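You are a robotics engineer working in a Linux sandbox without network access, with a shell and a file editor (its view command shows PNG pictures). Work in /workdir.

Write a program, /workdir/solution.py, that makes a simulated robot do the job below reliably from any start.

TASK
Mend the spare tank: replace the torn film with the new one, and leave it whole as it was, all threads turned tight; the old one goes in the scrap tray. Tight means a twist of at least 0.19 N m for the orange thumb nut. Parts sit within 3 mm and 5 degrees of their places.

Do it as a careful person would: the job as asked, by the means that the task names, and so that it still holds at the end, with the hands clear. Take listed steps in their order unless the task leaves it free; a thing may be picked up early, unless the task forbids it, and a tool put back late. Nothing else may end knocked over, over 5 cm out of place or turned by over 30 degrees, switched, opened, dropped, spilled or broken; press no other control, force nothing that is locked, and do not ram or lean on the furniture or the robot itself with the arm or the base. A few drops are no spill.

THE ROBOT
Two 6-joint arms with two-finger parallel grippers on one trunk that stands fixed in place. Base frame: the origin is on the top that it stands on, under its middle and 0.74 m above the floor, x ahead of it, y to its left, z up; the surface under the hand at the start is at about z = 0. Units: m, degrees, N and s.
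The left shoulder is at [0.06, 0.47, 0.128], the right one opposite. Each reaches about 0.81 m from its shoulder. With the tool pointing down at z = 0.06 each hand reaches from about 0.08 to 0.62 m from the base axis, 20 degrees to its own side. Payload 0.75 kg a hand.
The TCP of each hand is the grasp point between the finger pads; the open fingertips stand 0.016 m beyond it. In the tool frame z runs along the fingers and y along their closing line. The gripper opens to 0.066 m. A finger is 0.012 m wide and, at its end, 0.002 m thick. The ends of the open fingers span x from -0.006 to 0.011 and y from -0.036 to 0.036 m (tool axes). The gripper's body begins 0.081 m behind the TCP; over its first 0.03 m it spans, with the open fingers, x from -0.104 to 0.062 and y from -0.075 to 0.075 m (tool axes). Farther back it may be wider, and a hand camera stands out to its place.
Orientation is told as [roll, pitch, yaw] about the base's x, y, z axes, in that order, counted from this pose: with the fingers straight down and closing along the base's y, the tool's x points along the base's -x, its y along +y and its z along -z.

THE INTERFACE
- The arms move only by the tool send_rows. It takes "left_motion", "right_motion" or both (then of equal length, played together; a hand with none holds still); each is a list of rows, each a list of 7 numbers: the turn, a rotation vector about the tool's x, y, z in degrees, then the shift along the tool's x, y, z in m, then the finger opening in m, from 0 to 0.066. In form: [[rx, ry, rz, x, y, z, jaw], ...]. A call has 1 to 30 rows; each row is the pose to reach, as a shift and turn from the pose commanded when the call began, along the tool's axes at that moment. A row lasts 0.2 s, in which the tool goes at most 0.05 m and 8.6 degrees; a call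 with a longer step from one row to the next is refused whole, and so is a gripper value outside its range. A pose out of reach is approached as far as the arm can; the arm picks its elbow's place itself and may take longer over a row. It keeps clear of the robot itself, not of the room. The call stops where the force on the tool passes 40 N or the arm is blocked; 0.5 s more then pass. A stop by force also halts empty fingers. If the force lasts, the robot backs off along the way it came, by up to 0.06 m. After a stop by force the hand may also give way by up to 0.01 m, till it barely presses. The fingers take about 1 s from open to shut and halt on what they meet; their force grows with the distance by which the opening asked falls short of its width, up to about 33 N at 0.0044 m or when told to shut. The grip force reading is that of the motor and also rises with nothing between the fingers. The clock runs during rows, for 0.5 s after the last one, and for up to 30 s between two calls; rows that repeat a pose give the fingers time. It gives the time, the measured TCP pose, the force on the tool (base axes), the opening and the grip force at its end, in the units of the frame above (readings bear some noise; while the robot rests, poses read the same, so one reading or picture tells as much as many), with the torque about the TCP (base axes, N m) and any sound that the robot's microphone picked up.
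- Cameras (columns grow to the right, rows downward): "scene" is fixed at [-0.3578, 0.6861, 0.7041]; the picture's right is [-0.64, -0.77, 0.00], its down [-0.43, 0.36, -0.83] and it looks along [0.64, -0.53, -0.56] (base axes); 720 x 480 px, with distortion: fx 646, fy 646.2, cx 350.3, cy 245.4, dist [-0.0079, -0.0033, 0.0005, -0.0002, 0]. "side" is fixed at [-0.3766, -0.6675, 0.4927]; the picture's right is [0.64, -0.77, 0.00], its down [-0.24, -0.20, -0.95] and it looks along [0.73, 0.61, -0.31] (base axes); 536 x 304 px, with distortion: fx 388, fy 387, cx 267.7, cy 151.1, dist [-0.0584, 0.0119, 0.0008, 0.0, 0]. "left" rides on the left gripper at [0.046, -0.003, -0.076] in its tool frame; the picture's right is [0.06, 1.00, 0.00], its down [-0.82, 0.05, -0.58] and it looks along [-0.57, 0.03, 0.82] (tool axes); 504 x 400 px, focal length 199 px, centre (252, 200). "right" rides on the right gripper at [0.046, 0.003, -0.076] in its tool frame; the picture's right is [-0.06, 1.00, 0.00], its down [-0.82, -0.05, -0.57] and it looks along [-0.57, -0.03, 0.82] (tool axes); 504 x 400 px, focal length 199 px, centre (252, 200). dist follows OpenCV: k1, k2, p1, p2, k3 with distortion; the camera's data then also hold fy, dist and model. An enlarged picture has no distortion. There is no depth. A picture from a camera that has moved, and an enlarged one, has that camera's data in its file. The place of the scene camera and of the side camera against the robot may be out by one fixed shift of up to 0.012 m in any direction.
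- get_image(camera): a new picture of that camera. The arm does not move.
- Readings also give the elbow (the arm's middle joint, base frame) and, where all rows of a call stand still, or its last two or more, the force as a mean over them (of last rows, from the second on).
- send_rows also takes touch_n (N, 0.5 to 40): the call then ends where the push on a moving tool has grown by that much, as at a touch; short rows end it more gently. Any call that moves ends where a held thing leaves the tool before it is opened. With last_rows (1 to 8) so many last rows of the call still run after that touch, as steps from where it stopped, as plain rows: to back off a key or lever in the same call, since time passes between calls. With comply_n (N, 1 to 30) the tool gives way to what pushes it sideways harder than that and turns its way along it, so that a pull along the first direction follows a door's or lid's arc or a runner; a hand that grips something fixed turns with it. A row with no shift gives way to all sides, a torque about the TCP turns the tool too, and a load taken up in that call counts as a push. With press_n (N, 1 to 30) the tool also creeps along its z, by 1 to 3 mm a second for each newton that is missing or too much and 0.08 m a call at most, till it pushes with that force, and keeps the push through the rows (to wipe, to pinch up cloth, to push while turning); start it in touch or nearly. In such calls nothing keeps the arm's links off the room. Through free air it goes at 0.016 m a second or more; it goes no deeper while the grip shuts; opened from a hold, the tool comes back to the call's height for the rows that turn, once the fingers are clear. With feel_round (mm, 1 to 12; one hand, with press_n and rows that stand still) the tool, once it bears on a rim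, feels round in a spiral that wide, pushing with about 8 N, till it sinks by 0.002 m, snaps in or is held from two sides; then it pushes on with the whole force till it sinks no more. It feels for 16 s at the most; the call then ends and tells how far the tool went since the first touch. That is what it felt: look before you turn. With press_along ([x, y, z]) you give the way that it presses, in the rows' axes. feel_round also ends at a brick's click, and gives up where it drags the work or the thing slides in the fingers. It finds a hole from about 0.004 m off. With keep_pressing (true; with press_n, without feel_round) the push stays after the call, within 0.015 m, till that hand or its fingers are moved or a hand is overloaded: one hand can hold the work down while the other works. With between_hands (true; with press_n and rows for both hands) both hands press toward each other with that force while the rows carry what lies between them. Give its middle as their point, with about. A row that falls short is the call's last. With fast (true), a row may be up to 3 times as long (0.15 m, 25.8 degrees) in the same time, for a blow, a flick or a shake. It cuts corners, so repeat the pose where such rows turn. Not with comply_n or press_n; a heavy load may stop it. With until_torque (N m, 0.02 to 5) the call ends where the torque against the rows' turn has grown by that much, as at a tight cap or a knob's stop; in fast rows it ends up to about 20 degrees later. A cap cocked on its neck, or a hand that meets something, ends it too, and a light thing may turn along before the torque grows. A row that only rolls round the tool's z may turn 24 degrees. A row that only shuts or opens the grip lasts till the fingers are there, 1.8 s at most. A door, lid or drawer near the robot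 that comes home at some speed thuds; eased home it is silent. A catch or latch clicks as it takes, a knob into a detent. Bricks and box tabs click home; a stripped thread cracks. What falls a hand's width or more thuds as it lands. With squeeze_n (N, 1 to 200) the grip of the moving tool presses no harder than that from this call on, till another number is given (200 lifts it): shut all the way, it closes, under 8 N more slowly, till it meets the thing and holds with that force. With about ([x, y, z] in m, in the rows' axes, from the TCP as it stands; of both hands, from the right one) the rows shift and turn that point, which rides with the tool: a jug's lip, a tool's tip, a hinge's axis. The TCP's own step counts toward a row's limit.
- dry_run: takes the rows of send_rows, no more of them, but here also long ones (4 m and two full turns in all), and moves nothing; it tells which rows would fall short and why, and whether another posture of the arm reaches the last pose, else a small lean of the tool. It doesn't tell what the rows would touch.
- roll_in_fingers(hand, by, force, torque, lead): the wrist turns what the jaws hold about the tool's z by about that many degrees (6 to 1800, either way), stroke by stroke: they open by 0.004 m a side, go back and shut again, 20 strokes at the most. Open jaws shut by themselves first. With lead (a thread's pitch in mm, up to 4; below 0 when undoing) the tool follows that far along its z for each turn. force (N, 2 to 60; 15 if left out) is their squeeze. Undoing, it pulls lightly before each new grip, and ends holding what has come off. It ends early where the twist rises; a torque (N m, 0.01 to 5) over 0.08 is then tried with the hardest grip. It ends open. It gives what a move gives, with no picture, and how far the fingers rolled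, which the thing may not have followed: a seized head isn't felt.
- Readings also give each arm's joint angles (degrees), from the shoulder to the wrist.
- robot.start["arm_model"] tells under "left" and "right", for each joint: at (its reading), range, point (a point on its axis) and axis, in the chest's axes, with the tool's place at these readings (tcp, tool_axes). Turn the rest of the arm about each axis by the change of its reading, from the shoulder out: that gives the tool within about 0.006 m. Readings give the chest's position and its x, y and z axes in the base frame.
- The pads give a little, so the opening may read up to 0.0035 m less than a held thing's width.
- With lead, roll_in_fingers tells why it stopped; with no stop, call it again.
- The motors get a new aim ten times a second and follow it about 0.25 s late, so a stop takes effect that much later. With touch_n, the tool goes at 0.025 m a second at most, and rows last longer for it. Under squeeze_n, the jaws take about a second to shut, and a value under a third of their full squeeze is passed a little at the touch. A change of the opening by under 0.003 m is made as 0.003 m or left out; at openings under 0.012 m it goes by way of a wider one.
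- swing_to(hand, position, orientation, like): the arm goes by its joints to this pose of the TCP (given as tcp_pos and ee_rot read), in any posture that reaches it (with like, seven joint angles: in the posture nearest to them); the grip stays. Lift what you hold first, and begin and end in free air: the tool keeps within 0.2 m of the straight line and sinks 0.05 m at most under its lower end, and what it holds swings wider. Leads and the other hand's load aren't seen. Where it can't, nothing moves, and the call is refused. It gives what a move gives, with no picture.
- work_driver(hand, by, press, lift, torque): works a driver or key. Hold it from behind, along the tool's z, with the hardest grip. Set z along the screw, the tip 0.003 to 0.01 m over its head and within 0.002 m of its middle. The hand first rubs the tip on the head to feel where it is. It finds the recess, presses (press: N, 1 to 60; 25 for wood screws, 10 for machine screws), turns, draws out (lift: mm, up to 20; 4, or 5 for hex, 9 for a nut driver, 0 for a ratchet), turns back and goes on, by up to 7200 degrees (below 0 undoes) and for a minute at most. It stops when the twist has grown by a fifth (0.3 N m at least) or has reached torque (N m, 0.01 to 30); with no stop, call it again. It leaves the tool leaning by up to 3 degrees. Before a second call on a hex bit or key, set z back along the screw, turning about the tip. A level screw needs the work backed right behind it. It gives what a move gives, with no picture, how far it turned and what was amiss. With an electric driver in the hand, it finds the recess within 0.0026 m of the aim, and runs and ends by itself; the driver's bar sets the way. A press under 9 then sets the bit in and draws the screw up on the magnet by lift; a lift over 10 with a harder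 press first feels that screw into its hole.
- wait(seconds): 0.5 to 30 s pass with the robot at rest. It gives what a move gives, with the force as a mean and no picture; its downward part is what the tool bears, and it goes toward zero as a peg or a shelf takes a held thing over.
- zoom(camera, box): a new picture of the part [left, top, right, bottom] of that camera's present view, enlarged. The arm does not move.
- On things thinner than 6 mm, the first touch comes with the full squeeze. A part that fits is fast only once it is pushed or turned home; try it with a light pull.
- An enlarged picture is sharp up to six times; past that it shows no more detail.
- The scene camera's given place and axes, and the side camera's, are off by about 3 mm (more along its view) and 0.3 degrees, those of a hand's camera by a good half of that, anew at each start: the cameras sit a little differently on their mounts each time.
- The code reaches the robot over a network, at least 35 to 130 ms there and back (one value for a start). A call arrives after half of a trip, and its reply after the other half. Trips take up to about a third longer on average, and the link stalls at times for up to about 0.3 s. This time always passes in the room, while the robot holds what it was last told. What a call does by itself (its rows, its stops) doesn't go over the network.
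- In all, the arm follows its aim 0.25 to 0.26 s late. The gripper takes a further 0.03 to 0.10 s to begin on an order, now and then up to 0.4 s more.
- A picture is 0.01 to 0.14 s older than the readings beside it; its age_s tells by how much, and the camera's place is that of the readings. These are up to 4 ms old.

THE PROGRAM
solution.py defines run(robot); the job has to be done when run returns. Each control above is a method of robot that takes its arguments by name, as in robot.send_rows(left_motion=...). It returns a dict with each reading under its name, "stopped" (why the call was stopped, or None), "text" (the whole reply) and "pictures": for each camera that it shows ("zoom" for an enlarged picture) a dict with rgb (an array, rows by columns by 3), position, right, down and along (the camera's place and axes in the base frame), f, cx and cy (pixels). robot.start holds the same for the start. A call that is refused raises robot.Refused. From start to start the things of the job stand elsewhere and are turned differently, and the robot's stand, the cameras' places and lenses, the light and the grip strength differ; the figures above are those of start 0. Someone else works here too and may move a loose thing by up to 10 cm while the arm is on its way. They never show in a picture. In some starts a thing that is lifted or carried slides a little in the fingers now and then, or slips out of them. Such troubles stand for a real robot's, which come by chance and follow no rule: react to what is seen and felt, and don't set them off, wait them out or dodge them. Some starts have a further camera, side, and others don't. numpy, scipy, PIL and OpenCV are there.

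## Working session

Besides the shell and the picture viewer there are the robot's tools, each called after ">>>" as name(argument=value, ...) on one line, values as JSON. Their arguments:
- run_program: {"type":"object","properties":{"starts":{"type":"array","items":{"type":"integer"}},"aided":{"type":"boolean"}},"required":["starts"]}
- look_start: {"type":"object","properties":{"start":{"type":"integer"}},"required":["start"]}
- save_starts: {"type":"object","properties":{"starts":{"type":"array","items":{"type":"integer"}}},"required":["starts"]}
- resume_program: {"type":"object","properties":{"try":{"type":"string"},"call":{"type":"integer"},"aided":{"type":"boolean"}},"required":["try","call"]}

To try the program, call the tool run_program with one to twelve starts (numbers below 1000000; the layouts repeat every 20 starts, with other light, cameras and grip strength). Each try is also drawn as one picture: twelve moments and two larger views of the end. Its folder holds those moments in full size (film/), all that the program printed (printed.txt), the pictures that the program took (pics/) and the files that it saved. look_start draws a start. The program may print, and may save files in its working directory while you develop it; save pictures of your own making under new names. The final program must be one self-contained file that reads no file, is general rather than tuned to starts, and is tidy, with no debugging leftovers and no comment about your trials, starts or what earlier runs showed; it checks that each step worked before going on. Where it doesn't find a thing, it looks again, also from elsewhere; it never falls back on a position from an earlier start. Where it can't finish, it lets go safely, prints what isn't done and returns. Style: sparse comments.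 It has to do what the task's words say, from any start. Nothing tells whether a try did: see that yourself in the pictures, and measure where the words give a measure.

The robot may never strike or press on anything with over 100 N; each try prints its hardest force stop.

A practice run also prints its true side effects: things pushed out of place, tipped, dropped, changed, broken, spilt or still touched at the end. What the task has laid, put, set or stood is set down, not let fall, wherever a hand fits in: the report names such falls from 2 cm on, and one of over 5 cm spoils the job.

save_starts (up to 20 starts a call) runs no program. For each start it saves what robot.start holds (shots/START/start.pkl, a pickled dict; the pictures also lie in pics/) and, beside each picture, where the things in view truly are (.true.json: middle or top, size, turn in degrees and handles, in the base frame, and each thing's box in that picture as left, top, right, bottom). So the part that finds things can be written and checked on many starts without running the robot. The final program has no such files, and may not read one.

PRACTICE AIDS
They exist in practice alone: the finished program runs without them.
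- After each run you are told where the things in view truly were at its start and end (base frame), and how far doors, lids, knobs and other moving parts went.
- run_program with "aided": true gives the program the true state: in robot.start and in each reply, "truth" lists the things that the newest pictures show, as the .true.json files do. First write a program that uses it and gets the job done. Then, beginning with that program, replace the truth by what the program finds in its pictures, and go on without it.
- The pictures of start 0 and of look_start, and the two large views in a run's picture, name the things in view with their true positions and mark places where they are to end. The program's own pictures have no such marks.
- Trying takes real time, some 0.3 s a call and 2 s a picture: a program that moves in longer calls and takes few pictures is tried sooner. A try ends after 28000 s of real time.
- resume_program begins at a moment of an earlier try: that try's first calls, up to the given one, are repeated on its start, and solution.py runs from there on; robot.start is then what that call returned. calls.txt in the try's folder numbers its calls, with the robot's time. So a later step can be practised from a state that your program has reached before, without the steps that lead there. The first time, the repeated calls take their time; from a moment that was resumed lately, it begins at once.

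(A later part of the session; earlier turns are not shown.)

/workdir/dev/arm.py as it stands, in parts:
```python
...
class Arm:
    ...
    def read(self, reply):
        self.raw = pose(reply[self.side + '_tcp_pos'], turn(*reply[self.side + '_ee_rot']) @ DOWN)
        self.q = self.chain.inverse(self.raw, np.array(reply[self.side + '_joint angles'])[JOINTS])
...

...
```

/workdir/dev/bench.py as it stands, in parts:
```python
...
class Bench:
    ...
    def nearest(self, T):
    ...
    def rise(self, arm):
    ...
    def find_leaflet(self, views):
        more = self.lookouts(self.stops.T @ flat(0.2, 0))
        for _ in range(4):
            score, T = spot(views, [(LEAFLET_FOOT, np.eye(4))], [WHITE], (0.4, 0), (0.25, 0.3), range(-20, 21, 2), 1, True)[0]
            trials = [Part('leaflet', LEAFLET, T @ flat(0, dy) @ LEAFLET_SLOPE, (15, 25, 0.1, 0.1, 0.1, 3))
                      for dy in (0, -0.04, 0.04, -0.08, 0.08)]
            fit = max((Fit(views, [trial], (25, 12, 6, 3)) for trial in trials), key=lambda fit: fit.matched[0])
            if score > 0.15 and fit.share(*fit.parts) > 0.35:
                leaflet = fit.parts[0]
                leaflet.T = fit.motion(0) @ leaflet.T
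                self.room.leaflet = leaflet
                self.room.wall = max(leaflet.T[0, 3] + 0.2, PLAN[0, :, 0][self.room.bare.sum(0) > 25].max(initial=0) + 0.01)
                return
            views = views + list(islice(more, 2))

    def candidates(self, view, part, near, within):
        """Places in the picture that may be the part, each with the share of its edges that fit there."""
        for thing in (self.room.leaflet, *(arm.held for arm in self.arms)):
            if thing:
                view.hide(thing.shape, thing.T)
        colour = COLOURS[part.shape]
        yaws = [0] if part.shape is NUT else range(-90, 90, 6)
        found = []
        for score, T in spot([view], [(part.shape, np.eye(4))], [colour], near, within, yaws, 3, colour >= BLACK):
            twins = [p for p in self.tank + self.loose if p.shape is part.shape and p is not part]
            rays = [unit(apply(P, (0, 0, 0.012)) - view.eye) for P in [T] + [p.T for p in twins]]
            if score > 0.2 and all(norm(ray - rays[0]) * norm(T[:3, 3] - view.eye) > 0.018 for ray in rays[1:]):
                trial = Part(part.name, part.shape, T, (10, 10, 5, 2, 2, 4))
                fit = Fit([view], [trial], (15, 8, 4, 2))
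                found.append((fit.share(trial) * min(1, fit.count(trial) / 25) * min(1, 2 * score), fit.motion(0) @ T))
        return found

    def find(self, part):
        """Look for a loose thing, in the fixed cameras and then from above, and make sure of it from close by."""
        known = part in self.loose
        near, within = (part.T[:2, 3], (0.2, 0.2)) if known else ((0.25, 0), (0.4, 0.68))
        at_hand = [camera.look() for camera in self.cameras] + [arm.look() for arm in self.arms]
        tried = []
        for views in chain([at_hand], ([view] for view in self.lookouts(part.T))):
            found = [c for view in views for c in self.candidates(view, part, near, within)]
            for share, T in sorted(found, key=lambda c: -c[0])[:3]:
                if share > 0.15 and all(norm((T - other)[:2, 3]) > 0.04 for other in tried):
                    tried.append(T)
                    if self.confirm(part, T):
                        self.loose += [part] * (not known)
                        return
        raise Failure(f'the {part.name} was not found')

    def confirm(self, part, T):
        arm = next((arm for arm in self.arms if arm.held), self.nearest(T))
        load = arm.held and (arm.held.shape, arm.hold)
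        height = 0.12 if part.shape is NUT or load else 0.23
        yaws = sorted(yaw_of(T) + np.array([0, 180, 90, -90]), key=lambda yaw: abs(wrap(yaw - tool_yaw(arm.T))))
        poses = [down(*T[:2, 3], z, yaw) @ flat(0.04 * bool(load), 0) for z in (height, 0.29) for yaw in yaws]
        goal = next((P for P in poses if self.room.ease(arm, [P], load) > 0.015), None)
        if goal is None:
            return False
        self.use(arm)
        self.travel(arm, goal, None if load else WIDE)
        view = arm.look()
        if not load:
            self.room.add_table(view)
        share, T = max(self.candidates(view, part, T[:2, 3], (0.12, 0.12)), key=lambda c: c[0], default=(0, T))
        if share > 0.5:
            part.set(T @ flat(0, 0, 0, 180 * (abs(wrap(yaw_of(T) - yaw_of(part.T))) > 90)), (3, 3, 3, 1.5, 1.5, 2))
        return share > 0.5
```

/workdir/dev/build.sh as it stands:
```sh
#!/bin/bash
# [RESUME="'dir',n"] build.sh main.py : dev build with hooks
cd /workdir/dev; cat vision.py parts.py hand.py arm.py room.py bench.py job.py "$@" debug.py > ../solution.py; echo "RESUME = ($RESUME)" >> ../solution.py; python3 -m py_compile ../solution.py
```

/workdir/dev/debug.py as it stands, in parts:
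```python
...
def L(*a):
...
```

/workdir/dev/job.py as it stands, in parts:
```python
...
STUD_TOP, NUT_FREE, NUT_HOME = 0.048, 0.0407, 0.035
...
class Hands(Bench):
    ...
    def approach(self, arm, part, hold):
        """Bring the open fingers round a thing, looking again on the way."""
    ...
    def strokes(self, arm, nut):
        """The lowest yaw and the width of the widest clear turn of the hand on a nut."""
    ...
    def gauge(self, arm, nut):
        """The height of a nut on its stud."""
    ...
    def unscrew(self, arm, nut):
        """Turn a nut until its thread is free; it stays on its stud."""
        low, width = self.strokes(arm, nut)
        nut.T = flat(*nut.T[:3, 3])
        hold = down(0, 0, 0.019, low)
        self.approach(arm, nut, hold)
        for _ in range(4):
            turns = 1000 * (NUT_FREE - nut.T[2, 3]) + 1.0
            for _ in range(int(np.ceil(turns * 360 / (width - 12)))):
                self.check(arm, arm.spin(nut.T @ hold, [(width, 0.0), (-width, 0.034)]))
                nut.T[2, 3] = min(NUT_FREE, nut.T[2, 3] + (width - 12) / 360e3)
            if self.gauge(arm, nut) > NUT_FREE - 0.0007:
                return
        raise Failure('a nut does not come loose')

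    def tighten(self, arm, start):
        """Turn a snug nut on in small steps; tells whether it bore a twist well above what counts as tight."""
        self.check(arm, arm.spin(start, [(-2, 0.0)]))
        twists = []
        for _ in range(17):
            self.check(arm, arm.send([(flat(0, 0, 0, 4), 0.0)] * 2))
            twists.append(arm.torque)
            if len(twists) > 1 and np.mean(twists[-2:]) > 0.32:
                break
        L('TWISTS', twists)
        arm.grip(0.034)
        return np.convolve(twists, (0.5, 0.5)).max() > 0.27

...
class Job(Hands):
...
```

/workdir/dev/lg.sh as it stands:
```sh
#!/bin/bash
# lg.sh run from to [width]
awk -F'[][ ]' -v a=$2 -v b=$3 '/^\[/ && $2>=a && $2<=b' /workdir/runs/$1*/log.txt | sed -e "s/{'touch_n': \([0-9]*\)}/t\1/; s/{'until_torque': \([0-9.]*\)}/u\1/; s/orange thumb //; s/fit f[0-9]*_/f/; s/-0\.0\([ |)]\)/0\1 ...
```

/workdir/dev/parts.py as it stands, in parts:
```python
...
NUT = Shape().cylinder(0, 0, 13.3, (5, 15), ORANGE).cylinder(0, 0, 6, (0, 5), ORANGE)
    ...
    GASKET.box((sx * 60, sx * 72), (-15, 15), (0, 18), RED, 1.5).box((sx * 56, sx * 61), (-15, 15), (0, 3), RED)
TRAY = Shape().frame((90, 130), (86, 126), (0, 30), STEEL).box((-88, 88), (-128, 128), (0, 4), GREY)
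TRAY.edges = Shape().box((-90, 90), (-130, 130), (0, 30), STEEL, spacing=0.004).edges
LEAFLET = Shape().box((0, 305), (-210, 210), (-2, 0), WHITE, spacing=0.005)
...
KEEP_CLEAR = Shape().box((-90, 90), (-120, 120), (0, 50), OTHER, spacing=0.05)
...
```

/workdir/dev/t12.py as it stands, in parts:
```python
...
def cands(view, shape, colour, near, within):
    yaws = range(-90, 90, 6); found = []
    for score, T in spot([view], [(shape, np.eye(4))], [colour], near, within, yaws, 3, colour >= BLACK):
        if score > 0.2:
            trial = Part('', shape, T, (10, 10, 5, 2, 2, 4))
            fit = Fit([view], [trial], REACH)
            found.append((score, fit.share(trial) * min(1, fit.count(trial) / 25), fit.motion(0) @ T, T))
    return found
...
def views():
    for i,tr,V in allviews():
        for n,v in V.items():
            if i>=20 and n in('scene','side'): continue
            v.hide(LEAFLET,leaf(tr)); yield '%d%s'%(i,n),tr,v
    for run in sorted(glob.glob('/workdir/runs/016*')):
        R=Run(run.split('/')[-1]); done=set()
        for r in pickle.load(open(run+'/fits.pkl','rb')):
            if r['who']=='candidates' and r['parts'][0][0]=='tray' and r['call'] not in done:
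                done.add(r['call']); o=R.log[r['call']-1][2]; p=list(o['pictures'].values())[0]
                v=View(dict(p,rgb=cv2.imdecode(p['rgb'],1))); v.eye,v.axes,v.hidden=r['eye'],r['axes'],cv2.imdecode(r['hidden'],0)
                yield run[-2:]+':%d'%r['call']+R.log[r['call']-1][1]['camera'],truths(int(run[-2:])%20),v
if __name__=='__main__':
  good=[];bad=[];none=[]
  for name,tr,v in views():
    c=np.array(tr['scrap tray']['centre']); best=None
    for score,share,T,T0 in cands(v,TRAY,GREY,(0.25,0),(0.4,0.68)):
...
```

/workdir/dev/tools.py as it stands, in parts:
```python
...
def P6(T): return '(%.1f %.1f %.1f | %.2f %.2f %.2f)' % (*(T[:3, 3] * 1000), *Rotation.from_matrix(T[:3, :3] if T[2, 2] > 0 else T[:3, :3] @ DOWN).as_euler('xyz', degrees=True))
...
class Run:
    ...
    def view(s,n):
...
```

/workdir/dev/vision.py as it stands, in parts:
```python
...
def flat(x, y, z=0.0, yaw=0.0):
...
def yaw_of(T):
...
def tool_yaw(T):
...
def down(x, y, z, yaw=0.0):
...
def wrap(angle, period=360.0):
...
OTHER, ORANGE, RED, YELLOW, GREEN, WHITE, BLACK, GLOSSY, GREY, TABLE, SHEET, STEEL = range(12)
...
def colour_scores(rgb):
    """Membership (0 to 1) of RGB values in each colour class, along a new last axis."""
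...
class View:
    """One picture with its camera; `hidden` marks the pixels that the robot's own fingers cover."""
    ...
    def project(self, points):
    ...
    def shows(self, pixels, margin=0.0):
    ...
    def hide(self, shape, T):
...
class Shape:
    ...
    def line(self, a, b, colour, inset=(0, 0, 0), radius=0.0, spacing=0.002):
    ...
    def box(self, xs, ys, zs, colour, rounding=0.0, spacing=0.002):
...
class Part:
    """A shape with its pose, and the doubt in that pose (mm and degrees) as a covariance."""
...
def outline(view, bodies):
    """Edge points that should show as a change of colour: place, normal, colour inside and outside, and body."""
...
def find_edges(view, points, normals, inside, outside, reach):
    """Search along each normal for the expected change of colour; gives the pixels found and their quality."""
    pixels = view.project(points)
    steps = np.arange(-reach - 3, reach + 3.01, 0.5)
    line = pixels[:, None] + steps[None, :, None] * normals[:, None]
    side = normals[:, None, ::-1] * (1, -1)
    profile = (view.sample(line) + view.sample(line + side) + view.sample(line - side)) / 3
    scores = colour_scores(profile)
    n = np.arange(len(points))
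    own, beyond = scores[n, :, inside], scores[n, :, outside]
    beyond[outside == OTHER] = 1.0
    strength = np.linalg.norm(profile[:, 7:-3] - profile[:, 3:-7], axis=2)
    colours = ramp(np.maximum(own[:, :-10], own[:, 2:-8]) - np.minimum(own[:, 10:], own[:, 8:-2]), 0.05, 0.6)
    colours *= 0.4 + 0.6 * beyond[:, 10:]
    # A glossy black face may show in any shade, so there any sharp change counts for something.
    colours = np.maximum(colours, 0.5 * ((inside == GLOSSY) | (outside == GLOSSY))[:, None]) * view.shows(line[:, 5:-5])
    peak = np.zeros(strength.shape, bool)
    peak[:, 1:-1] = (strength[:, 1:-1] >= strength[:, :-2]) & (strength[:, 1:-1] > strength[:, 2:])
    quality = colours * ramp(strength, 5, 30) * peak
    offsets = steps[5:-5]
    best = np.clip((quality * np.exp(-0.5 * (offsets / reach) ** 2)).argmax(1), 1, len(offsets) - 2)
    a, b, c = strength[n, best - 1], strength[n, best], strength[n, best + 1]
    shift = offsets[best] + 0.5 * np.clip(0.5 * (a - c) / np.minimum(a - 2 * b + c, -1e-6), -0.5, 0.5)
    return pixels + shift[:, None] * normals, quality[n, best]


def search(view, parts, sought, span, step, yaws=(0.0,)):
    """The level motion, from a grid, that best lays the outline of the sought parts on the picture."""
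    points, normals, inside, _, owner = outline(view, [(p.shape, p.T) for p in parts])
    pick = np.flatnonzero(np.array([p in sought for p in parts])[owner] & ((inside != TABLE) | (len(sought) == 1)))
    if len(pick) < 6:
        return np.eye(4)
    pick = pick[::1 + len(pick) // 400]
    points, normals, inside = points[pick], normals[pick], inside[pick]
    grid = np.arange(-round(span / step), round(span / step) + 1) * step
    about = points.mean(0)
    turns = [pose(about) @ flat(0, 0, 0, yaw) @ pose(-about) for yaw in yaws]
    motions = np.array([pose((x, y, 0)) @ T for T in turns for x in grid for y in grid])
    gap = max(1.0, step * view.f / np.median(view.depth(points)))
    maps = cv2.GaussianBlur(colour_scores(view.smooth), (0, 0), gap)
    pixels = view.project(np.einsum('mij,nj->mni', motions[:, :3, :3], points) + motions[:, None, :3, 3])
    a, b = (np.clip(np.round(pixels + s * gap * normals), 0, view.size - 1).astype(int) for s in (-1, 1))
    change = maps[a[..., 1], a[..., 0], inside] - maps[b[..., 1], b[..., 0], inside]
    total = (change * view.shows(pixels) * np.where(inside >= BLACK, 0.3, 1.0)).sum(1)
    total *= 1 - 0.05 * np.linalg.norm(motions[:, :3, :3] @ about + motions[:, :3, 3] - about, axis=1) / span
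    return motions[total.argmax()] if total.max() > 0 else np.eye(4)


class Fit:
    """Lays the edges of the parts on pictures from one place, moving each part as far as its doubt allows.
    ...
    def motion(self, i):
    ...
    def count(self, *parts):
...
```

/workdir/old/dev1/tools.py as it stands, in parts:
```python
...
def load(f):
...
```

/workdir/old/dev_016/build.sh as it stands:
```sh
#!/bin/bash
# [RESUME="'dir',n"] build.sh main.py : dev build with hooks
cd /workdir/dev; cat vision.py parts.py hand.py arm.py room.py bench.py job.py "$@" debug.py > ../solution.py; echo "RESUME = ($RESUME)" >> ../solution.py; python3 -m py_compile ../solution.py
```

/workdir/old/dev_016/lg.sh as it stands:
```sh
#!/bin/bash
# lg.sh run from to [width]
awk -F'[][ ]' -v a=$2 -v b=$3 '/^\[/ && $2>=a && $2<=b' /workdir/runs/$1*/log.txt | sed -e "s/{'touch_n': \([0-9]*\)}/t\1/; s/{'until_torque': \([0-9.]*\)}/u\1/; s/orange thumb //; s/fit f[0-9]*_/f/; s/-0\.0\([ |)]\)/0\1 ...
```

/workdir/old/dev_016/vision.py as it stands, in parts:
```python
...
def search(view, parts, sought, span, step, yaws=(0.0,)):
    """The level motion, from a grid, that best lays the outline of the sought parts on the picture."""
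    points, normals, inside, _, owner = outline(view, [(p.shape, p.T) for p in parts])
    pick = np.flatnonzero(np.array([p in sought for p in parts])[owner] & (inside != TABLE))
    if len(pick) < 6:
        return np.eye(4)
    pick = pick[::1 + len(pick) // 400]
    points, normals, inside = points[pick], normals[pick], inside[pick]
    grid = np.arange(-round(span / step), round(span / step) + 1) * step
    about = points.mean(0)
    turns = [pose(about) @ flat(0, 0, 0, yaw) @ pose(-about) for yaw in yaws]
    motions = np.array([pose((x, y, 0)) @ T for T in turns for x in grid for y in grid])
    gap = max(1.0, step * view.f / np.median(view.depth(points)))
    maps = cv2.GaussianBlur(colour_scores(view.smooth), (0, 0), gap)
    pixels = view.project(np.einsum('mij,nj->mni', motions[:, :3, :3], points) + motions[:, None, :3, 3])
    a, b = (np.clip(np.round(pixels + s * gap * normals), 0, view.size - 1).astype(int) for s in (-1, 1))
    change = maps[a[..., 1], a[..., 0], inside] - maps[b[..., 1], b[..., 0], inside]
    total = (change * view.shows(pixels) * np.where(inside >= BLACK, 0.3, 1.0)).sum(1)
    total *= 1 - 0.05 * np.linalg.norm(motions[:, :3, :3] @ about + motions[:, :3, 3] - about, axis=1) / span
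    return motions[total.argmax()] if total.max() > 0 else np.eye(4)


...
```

```bash
cd /workdir; dev/lg.sh 017_start46 215 280 150 | grep -E "tray|confirm|STEP" | cut -c1-130 | head -50
```

```text
[215 519s] STEP taking the gasket off
[236 551s] STEP putting the torn film in the scrap tray
[240 551s] f088 candidates<find tray 120/222 (264.1 438.3 -1.4|-1.0 -0.1 -1.0) arm 
[240 551s] f089 candidates<find tray 64/234 (65.9 53.2 0|0.0 -0.1 -90.1) arm 
[240 551s] f090 candidates<find tray 1/235 (18.8 -194.6 0.1|0.0 0 60.0) arm 
[240 551s] f091 candidates<find tray 63/234 (264.7 452.1 -1.7|0.2 1.7 0.8) arm 
[240 551s] f092 candidates<find tray 45/186 (-9.8 -460.5 -1.5|0.9 0.7 -86.4) arm 
[240 551s] f093 candidates<find tray 62/235 (39.6 -104.8 -2.1|0.8 0.8 7.6) arm 
[240 551s] f094 candidates<find tray 9/85 (-118.6 -529.9 2.0|0.7 0.3 -17.7) arm 
[240 551s] f095 candidates<find tray 22/144 (-31.1 -81.2 0.7|0.6 -0.2 7.6) arm 
[240 551s] f096 candidates<find tray 0/108 arm 
[240 551s] f097 candidates<find tray 0/133 arm 
[242 559s] send l 16 [263.8 432.8 232.1] [0.3 -2.1 -88.6] F [-1.9 -0.7 -1.4] Tz 0.03 op 65.9 0 travel<confirm
[243 559s] f098 candidates<confirm tray 23/150 (272.5 422.3 -0.9|0.1 0 -6.0) arm 
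[244 563s] send l 17 [64.6 50.6 233.5] [-2.5 -0.6 -87.5] F [0.4 3.2 -2.2] Tz -0.01 op 65.9 0.1 travel<confirm
[245 563s] f099 candidates<confirm tray 14/181 (79.8 27.5 1.6|0.2 -0.3 -47.9) arm 
[248 572s] f100 candidates<find tray 200/217 (267.6 456.9 -1.7|-0.7 0.2 -0.7) arm 
[248 572s] f101 candidates<find tray 64/234 (71.4 60.7 -1.0|0.3 0.6 -89.9) arm 
[248 572s] f102 candidates<find tray 57/234 (-25.9 497.6 -1.9|-0.6 1.4 72.1) arm 
[251 581s] f103 candidates<find tray 14/141 (118.0 70.1 -0.9|0.2 0 -12.9) arm 
[251 581s] f104 candidates<find tray 24/235 (40.2 -471.7 -0.5|-0.3 0 -2.9) arm 
[251 581s] f105 candidates<find tray 11/187 (8.9 -186.1 -0.3|0.0 0.1 64.6) arm 
[254 588s] f106 candidates<find tray 36/111 (371.1 -12.4 0.5|-0.1 0.1 -3.2) arm 
[254 588s] f107 candidates<find tray 42/85 (122.2 95.9 0.9|-0.2 -0.3 0.1) arm 
[254 588s] f108 candidates<find tray 0/143 arm 
[256 594s] send l 11 [120.3 96.9 234.4] [-1.1 2.3 3.0] F [-1.3 2.6 -1.0] Tz -0.05 op 65.9 0.1 travel<confirm
[257 594s] f109 candidates<confirm tray 2/175 (121.9 60.0 0|0.0 0 -18.1) arm 
[259 596s] f110 candidates<find tray 106/173 (269.2 434.1 -2.5|-0.8 0.2 -1.7) arm 
[259 596s] f111 candidates<find tray 11/87 (119.6 68.2 -0.1|-0.1 0 -4.7) arm 
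[262 601s] f112 candidates<find tray 53/58 (383.4 -14.6 0.9|-0.3 0.1 -3.4) arm 
[265 606s] f113 candidates<find tray 84/117 (293.3 437.0 -1.5|-0.9 0.2 -2.0) arm 
[268 611s] f114 candidates<find tray 42/76 (47.4 -496.6 -0.2|0.0 -0.1 -45.1) arm 
[268 611s] f115 candidates<find tray 1/136 (372.8 -196.1 -0.1|0.0 0 6.0) arm 
[271 615s] f116 candidates<find tray 50/210 (266.9 423.0 -0.5|-0.5 0 -5.9) arm 
[271 615s] f117 candidates<find tray 3/155 (260.6 528.5 -0.2|0.0 0 71.8) arm 
[271 615s] f118 candidates<find tray 10/145 (146.8 516.6 -0.1|0.0 -0.1 -55.4) arm 
[274 620s] f119 candidates<find tray 47/94 (362.3 -54.6 1.1|-0.6 0.3 86.7) arm 
[277 625s] f120 candidates<find tray 61/125 (285.1 461.3 -0.7|-0.2 -0.1 -1.6) arm 
[277 625s] f121 candidates<find tray 1/133 (342.9 356.3 -0.1|0.0 0 18.3) arm 
```

```bash
cd /workdir; python3 dev/fm.py 017_start53:21 23 30 31 017_start46:98 116
```

```text
(no output)
```

View /tmp/a.jpg

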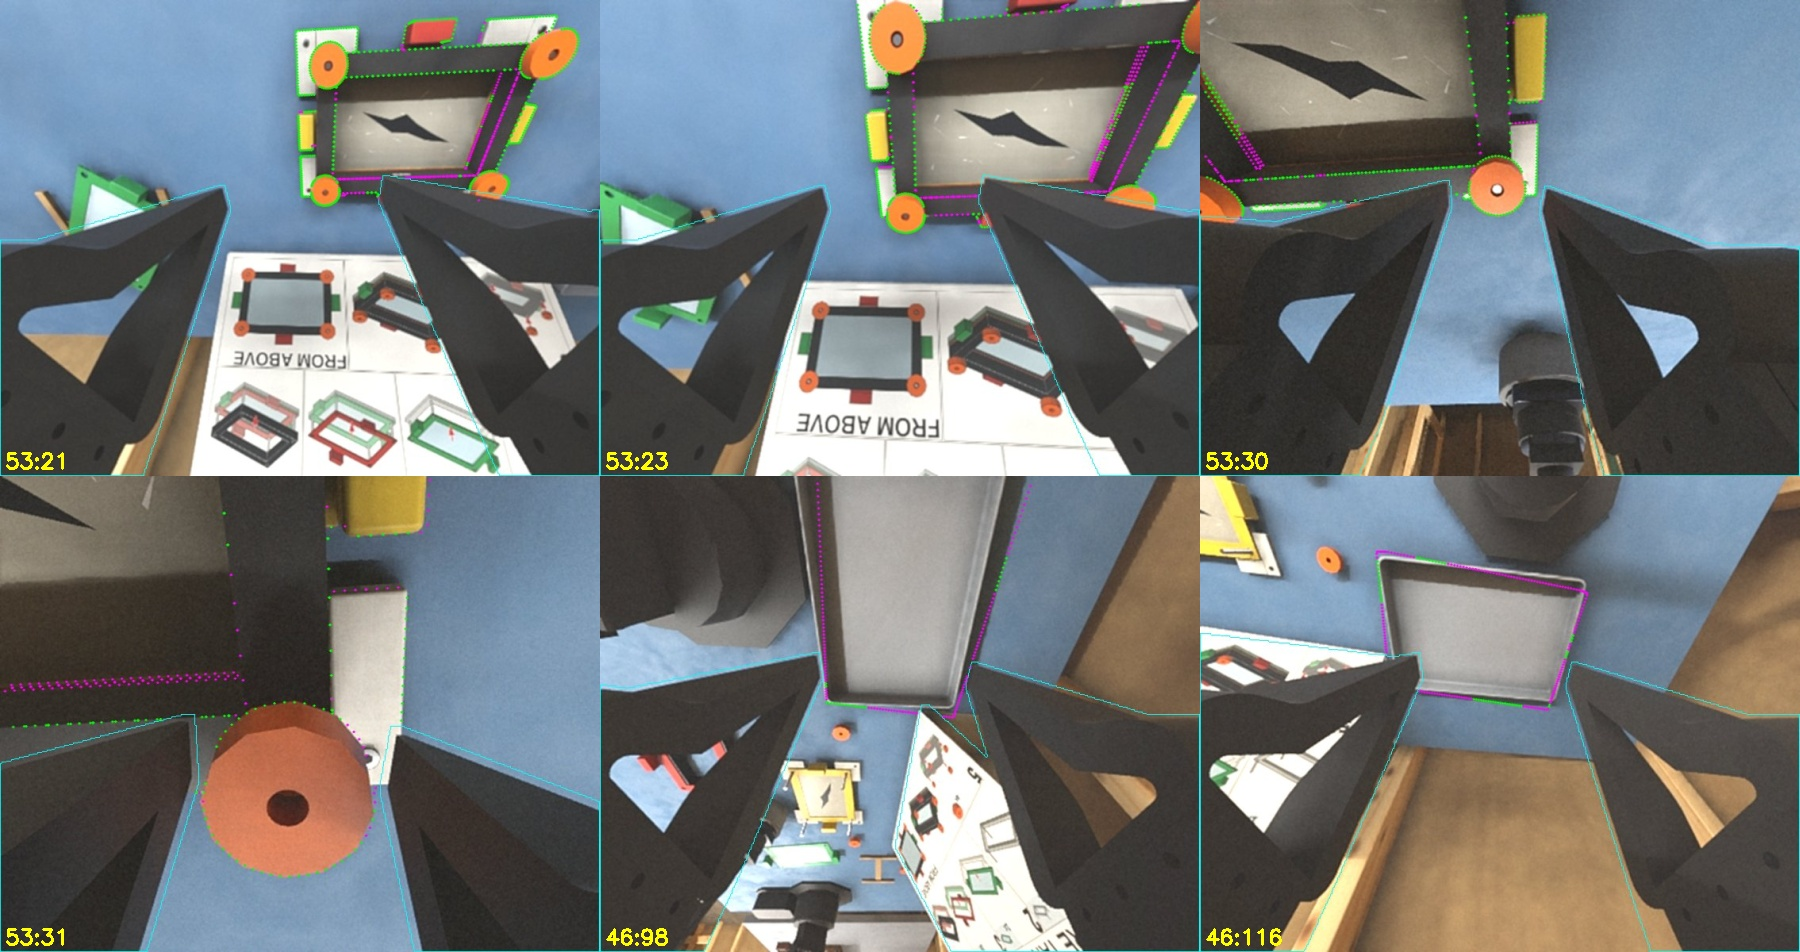

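```bash
cd /workdir; cat > dev/t15.py <<'E'
exec(open('/workdir/dev/tools.py').read())
run='017_start46'; R=Run(run); ims=[]
for r in pickle.load(open('/workdir/runs/%s/fits.pkl'%run,'rb')):
    if r['who']=='candidates' and r['parts'][0][0]=='tray' and r['call'] in(243,271) and r['expected'][0] in (150,210):
        o=R.log[r['call']-1][2]; p=list(o['pictures'].values())[0]
        v=View(dict(p,rgb=cv2.imdecode(p['rgb'],1))); v.eye,v.axes,v.hidden=r['eye'],r['axes'],cv2.imdecode(r['hidden'],0)
        T=r['parts'][0][2]; print(P6(T))
        for reaches in [(15,),(15,8),(15,8,4,2),(25,15,8,4,2),(25,25,15,8,4,2)]:
            t=Part('',TRAY,T,(10,10,5,2,2,4)); f=Fit([v],[t],reaches); print(reaches,P6(f.motion(0)@T),f.matched,f.expected)
        P,N,a,b,_=outline(v,[(TRAY,T)]); seen,q=find_edges(v,P,N,a,b,10)
        im=cv2.resize(np.uint8(v.rgb[...,::-1]),None,fx=2,fy=2)
        for p0,e,qq in zip(v.project(P),seen,q): cv2.line(im,tuple((p0*2).astype(int)),tuple((e*2).astype(int)),(0,int(255*qq),int(255*(1-qq))),1)
        sc=cv2.resize(np.uint8(colour_scores(v.smooth)[...,TABLE]*255),None,fx=2,fy=2)
        ims.append(np.hstack([im[:520,100:900],cv2.cvtColor(sc[:520,100:900],cv2.COLOR_GRAY2BGR)]))
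cv2.imwrite('/tmp/a.jpg',np.vstack(ims))
E
python3 dev/t15.py
```

```text
(276.1 414.3 0.0 | 0.00 0.00 -6.00)
(15,) (273.3 422.4 -0.7 | 0.02 -0.00 -5.84) [21] [146]
(15, 8) (272.8 422.8 -0.8 | 0.05 0.08 -5.81) [20] [149]
(15, 8, 4, 2) (272.5 422.3 -0.9 | 0.08 -0.00 -6.01) [23] [150]
(25, 15, 8, 4, 2) (269.8 421.4 -1.7 | 0.47 0.09 -6.77) [26] [156]
(25, 25, 15, 8, 4, 2) (269.8 421.4 -1.7 | 0.47 0.09 -6.77) [26] [156]
(270.0 416.0 0.0 | 0.00 0.00 -12.00)
(15,) (268.4 421.2 0.4 | -0.35 0.18 -8.00) [27] [209]
(15, 8) (267.4 423.0 -0.6 | -0.59 0.00 -6.31) [42] [209]
(15, 8, 4, 2) (266.9 423.0 -0.5 | -0.52 -0.01 -5.91) [50] [210]
(25, 15, 8, 4, 2) (267.4 426.8 1.9 | -1.81 -0.23 -4.14) [90] [210]
(25, 25, 15, 8, 4, 2) (267.3 426.9 2.1 | -1.88 -0.22 -4.15) [87] [210]
```

View /tmp/a.jpg

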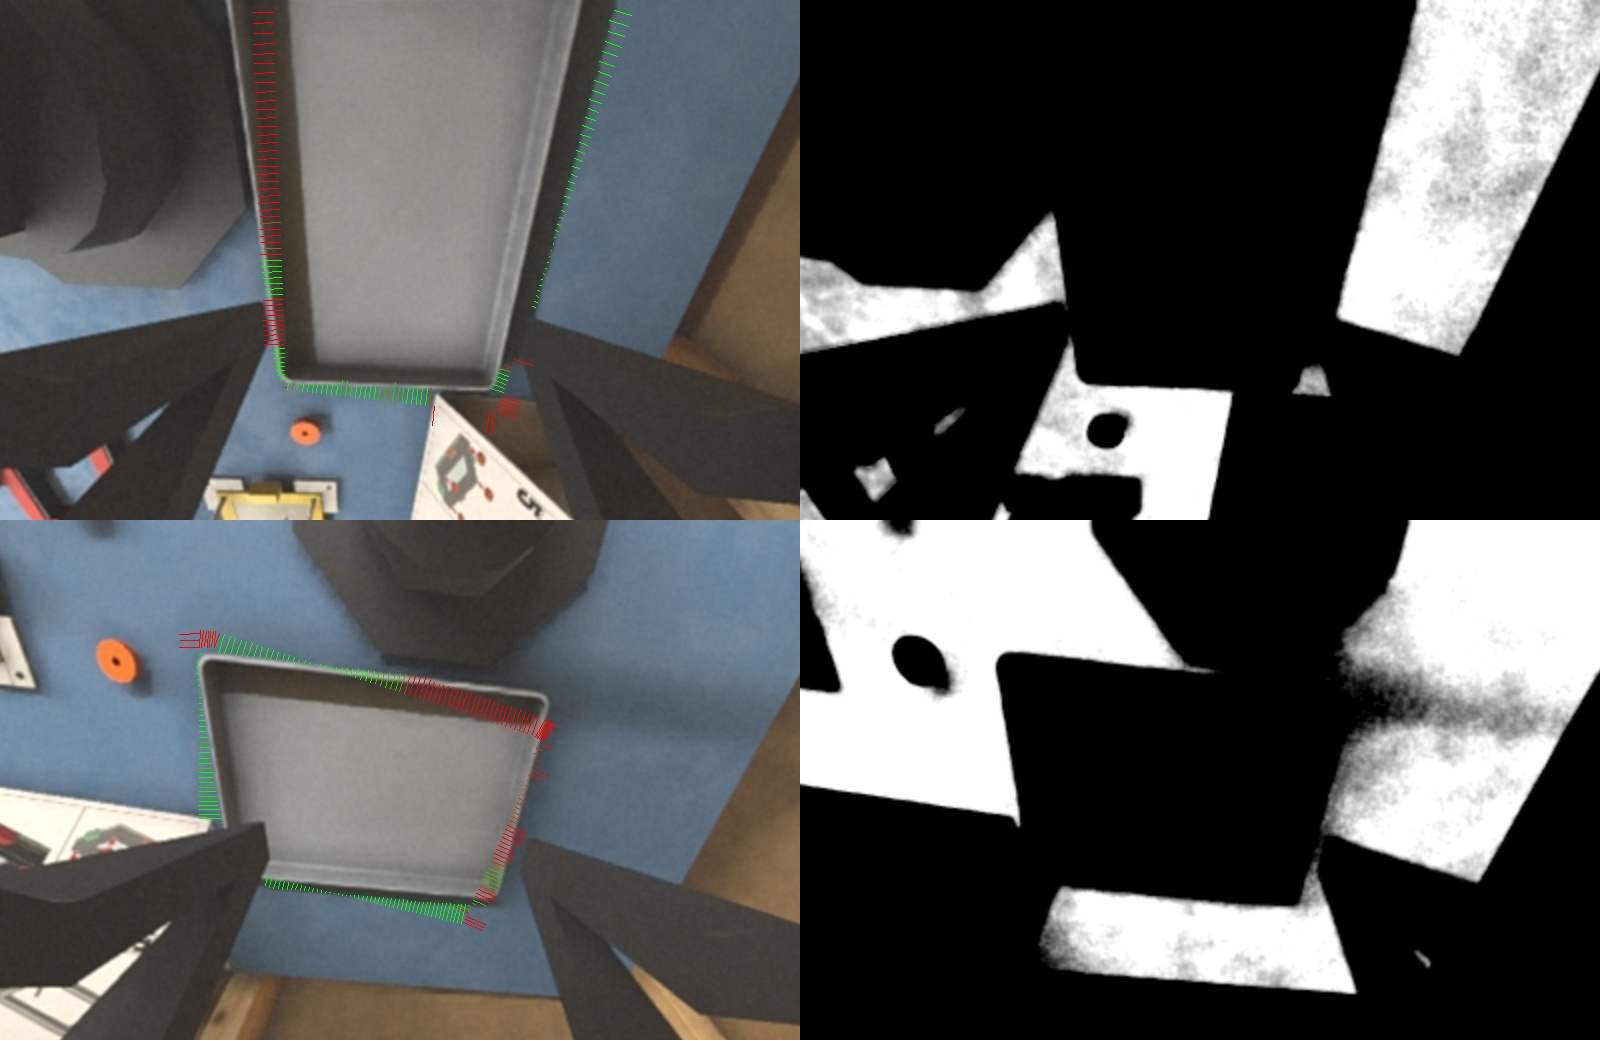

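```bash
cd /workdir; cat > dev/sub.py <<'E'
def sub(p, pairs):
    p='/workdir/dev/'+p; s=open(p).read()
    for a,b in pairs:
        assert s.count(a)==1,(p,a,s.count(a))
        s=s.replace(a,b)
    open(p,'w').write(s)
E
python3 - <<'E'
exec(open('/workdir/dev/sub.py').read())
sub('parts.py',[("(0, 30), STEEL).box((-88","(0, 30), GREY).box((-88"),("(0, 30), STEEL, spacing=0.004)","(0, 30), GREY, spacing=0.004)")])
sub('vision.py',[("""    # A glossy black face may show in any shade, so there any sharp change counts for something.
    colours = np.maximum(colours, 0.5 * ((inside == GLOSSY) | (outside == GLOSSY))[:, None]) * view.shows(line[:, 5:-5])
""","""    # A glossy black face may show in any shade, and a grey lip may border on shadow.
    glossy = ((inside == GLOSSY) | (outside == GLOSSY))[:, None]
    shadow = (inside == GREY)[:, None] & ((profile[:, 3:-7] - profile[:, 7:-3]).sum(2) > 0)
    colours = np.maximum(colours, 0.5 * (glossy | shadow)) * view.shows(line[:, 5:-5])
"""),
("((inside != TABLE) | (len(sought) == 1)))","(inside != TABLE))")])
sub('t12.py',[("glob.glob('/workdir/runs/016*')","glob.glob('/workdir/runs/01[67]*')"),("run[-2:]+':%d'","run[-10:]+':%d'"),("score > 0.2","score > 0.15"),("for name,tr,v in views():\n    c=","for name,tr,v in views():\n    c=")])
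E
time python3 dev/t12.py
```

```text
128 good; lowest: 16_start46:253left s0.47 f0.09 e41; 17_start59:214side s0.38 f0.25 e44; 16_start59:235side s0.39 f0.25 e44; 17_start46:257left s0.18 f0.66 e31; 16_start53:221side s0.35 f0.34 e27; 17_start46:265left s0.47 f0.33 e28; 16_start59:277left s0.19 f0.85 e12; 26side10 s0.38 f0.43 e1; 28side10 s0.54 f0.31 e19; 19side s0.43 f0.43 e12; 23left12 s0.46 f0.41 e38; 4side s0.35 f0.56 e6; 12scene s0.49 f0.42 e12; 24side10 s0.58 f0.36 e9;
quantiles score,share,err [[0.419 0.636 0.848]
 [0.429 0.731 0.944]
 [0.005 0.011 0.026]]
bad: 22right14 s0.36 f0.86 e129; 16_start46:250right s0.31 f0.93 e462; 17_start46:262right s0.31 f0.91 e460; 16_start46:262right s0.32 f0.83 e472; 27side10 s0.56 f0.46 e362; 25right14 s0.40 f0.63 e525; 20left12 s0.62 f0.41 e50; 16_start53:238left s0.54 f0.47 e103; 21right14 s0.31 f0.80 e492; 17_start40:200side s0.46 f0.53 e966; 26right14 s0.29 f0.79 e42; 26scene15 s0.51 f0.45 e425; 26scene9 s0.51 f0.45 e426; 16_start40:212side s0.45 f0.51 e966; 29scene15 s0.53 f0.42 e421; 29scene9 s0.53 f0.41 e421;
missed ['7side', '14side', '20left12', '22right14', '23side10', '27right14', '29side10', '16_start53:238left', '16_start59:252left']
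real	0m58.667s
user	1m9.869s
sys	0m1.187s
```

```bash
cd /workdir; python3 - <<'E'
exec(open('/workdir/dev/sub.py').read())
sub('job.py',[("""        self.approach(arm, nut, hold)
        for _ in range(4):
            turns""","""        self.approach(arm, nut, hold)
        height = 0.0
        for _ in range(5):
            turns"""),
("""            if self.gauge(arm, nut) > NUT_FREE - 0.0007:
                return
""","""            before, height = height, self.gauge(arm, nut)
            if height > NUT_FREE - (0.002 if height - before < 0.0004 else 0.0005):
                return
"""),
("np.mean(twists[-2:]) > 0.32","np.mean(twists[-2:]) > 0.34"),("(0.5, 0.5)).max() > 0.27","(0.5, 0.5)).max() > 0.3"),
])
sub('bench.py',[("""        height = 0.12 if part.shape is NUT or load else 0.23
        yaws = sorted(yaw_of(T) + np.array([0, 180, 90, -90]), key=lambda yaw: abs(wrap(yaw - tool_yaw(arm.T))))
        poses = [down(*T[:2, 3], z, yaw) @ flat(0.04 * bool(load), 0) for z in (height, 0.29) for yaw in yaws]
""","""        height = 0.12 if part.shape is NUT or load else 0.22 + 0.05 * (part is self.tray)
        yaws = sorted(yaw_of(T) + np.array([0, 180]), key=lambda yaw: abs(wrap(yaw - tool_yaw(arm.T))))
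        yaws += [yaw + 90 for yaw in yaws]
        poses = [down(*T[:2, 3], z, yaw) @ flat(0.04 * bool(load), 0) for yaw in yaws for z in (height, 0.29)]
"""),
("if score > 0.2 and all(","if score > 0.17 and all("),
("fit = Fit([view], [trial], (15, 8, 4, 2))","fit = Fit([view], [trial], (25, 15, 8, 4, 2)[part.shape is NUT:])"),
("if share > 0.15 and all(","if share > 0.2 and all("),
("        if share > 0.5:\n","        if share > 0.42:\n"),("return share > 0.5","return share > 0.42"),
("""        for thing in (self.room.leaflet, *(arm.held for arm in self.arms)):
            if thing:
                view.hide(thing.shape, thing.T)
""","""        for thing in (self.room.leaflet, *(arm.held for arm in self.arms)):
            if thing:
                view.hide(thing.shape, thing.T)
        if part is self.tray:
            view.hide(KEEP_CLEAR, self.stops.T)
"""),
])
E
cat > dev/exp9.py <<'E'


_clear = Job.clear
def _probe(self):
    nut = max(self.nuts, key=lambda n: n.T[1, 3] - 0.01 * n.T[0, 3]); arm = self.nearest(nut.T)
    low, width = self.strokes(arm, nut); nut.T = flat(*nut.T[:3, 3]); hold = down(0, 0, 0.019, low + width)
    self.approach(arm, nut, hold); L('PROBE'); self.tighten(arm, nut.T @ hold); self.rise(arm)
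    _clear(self)
Job.clear = _probe
E
dev/build.sh exp9.py && echo ok
```

```text
ok
```

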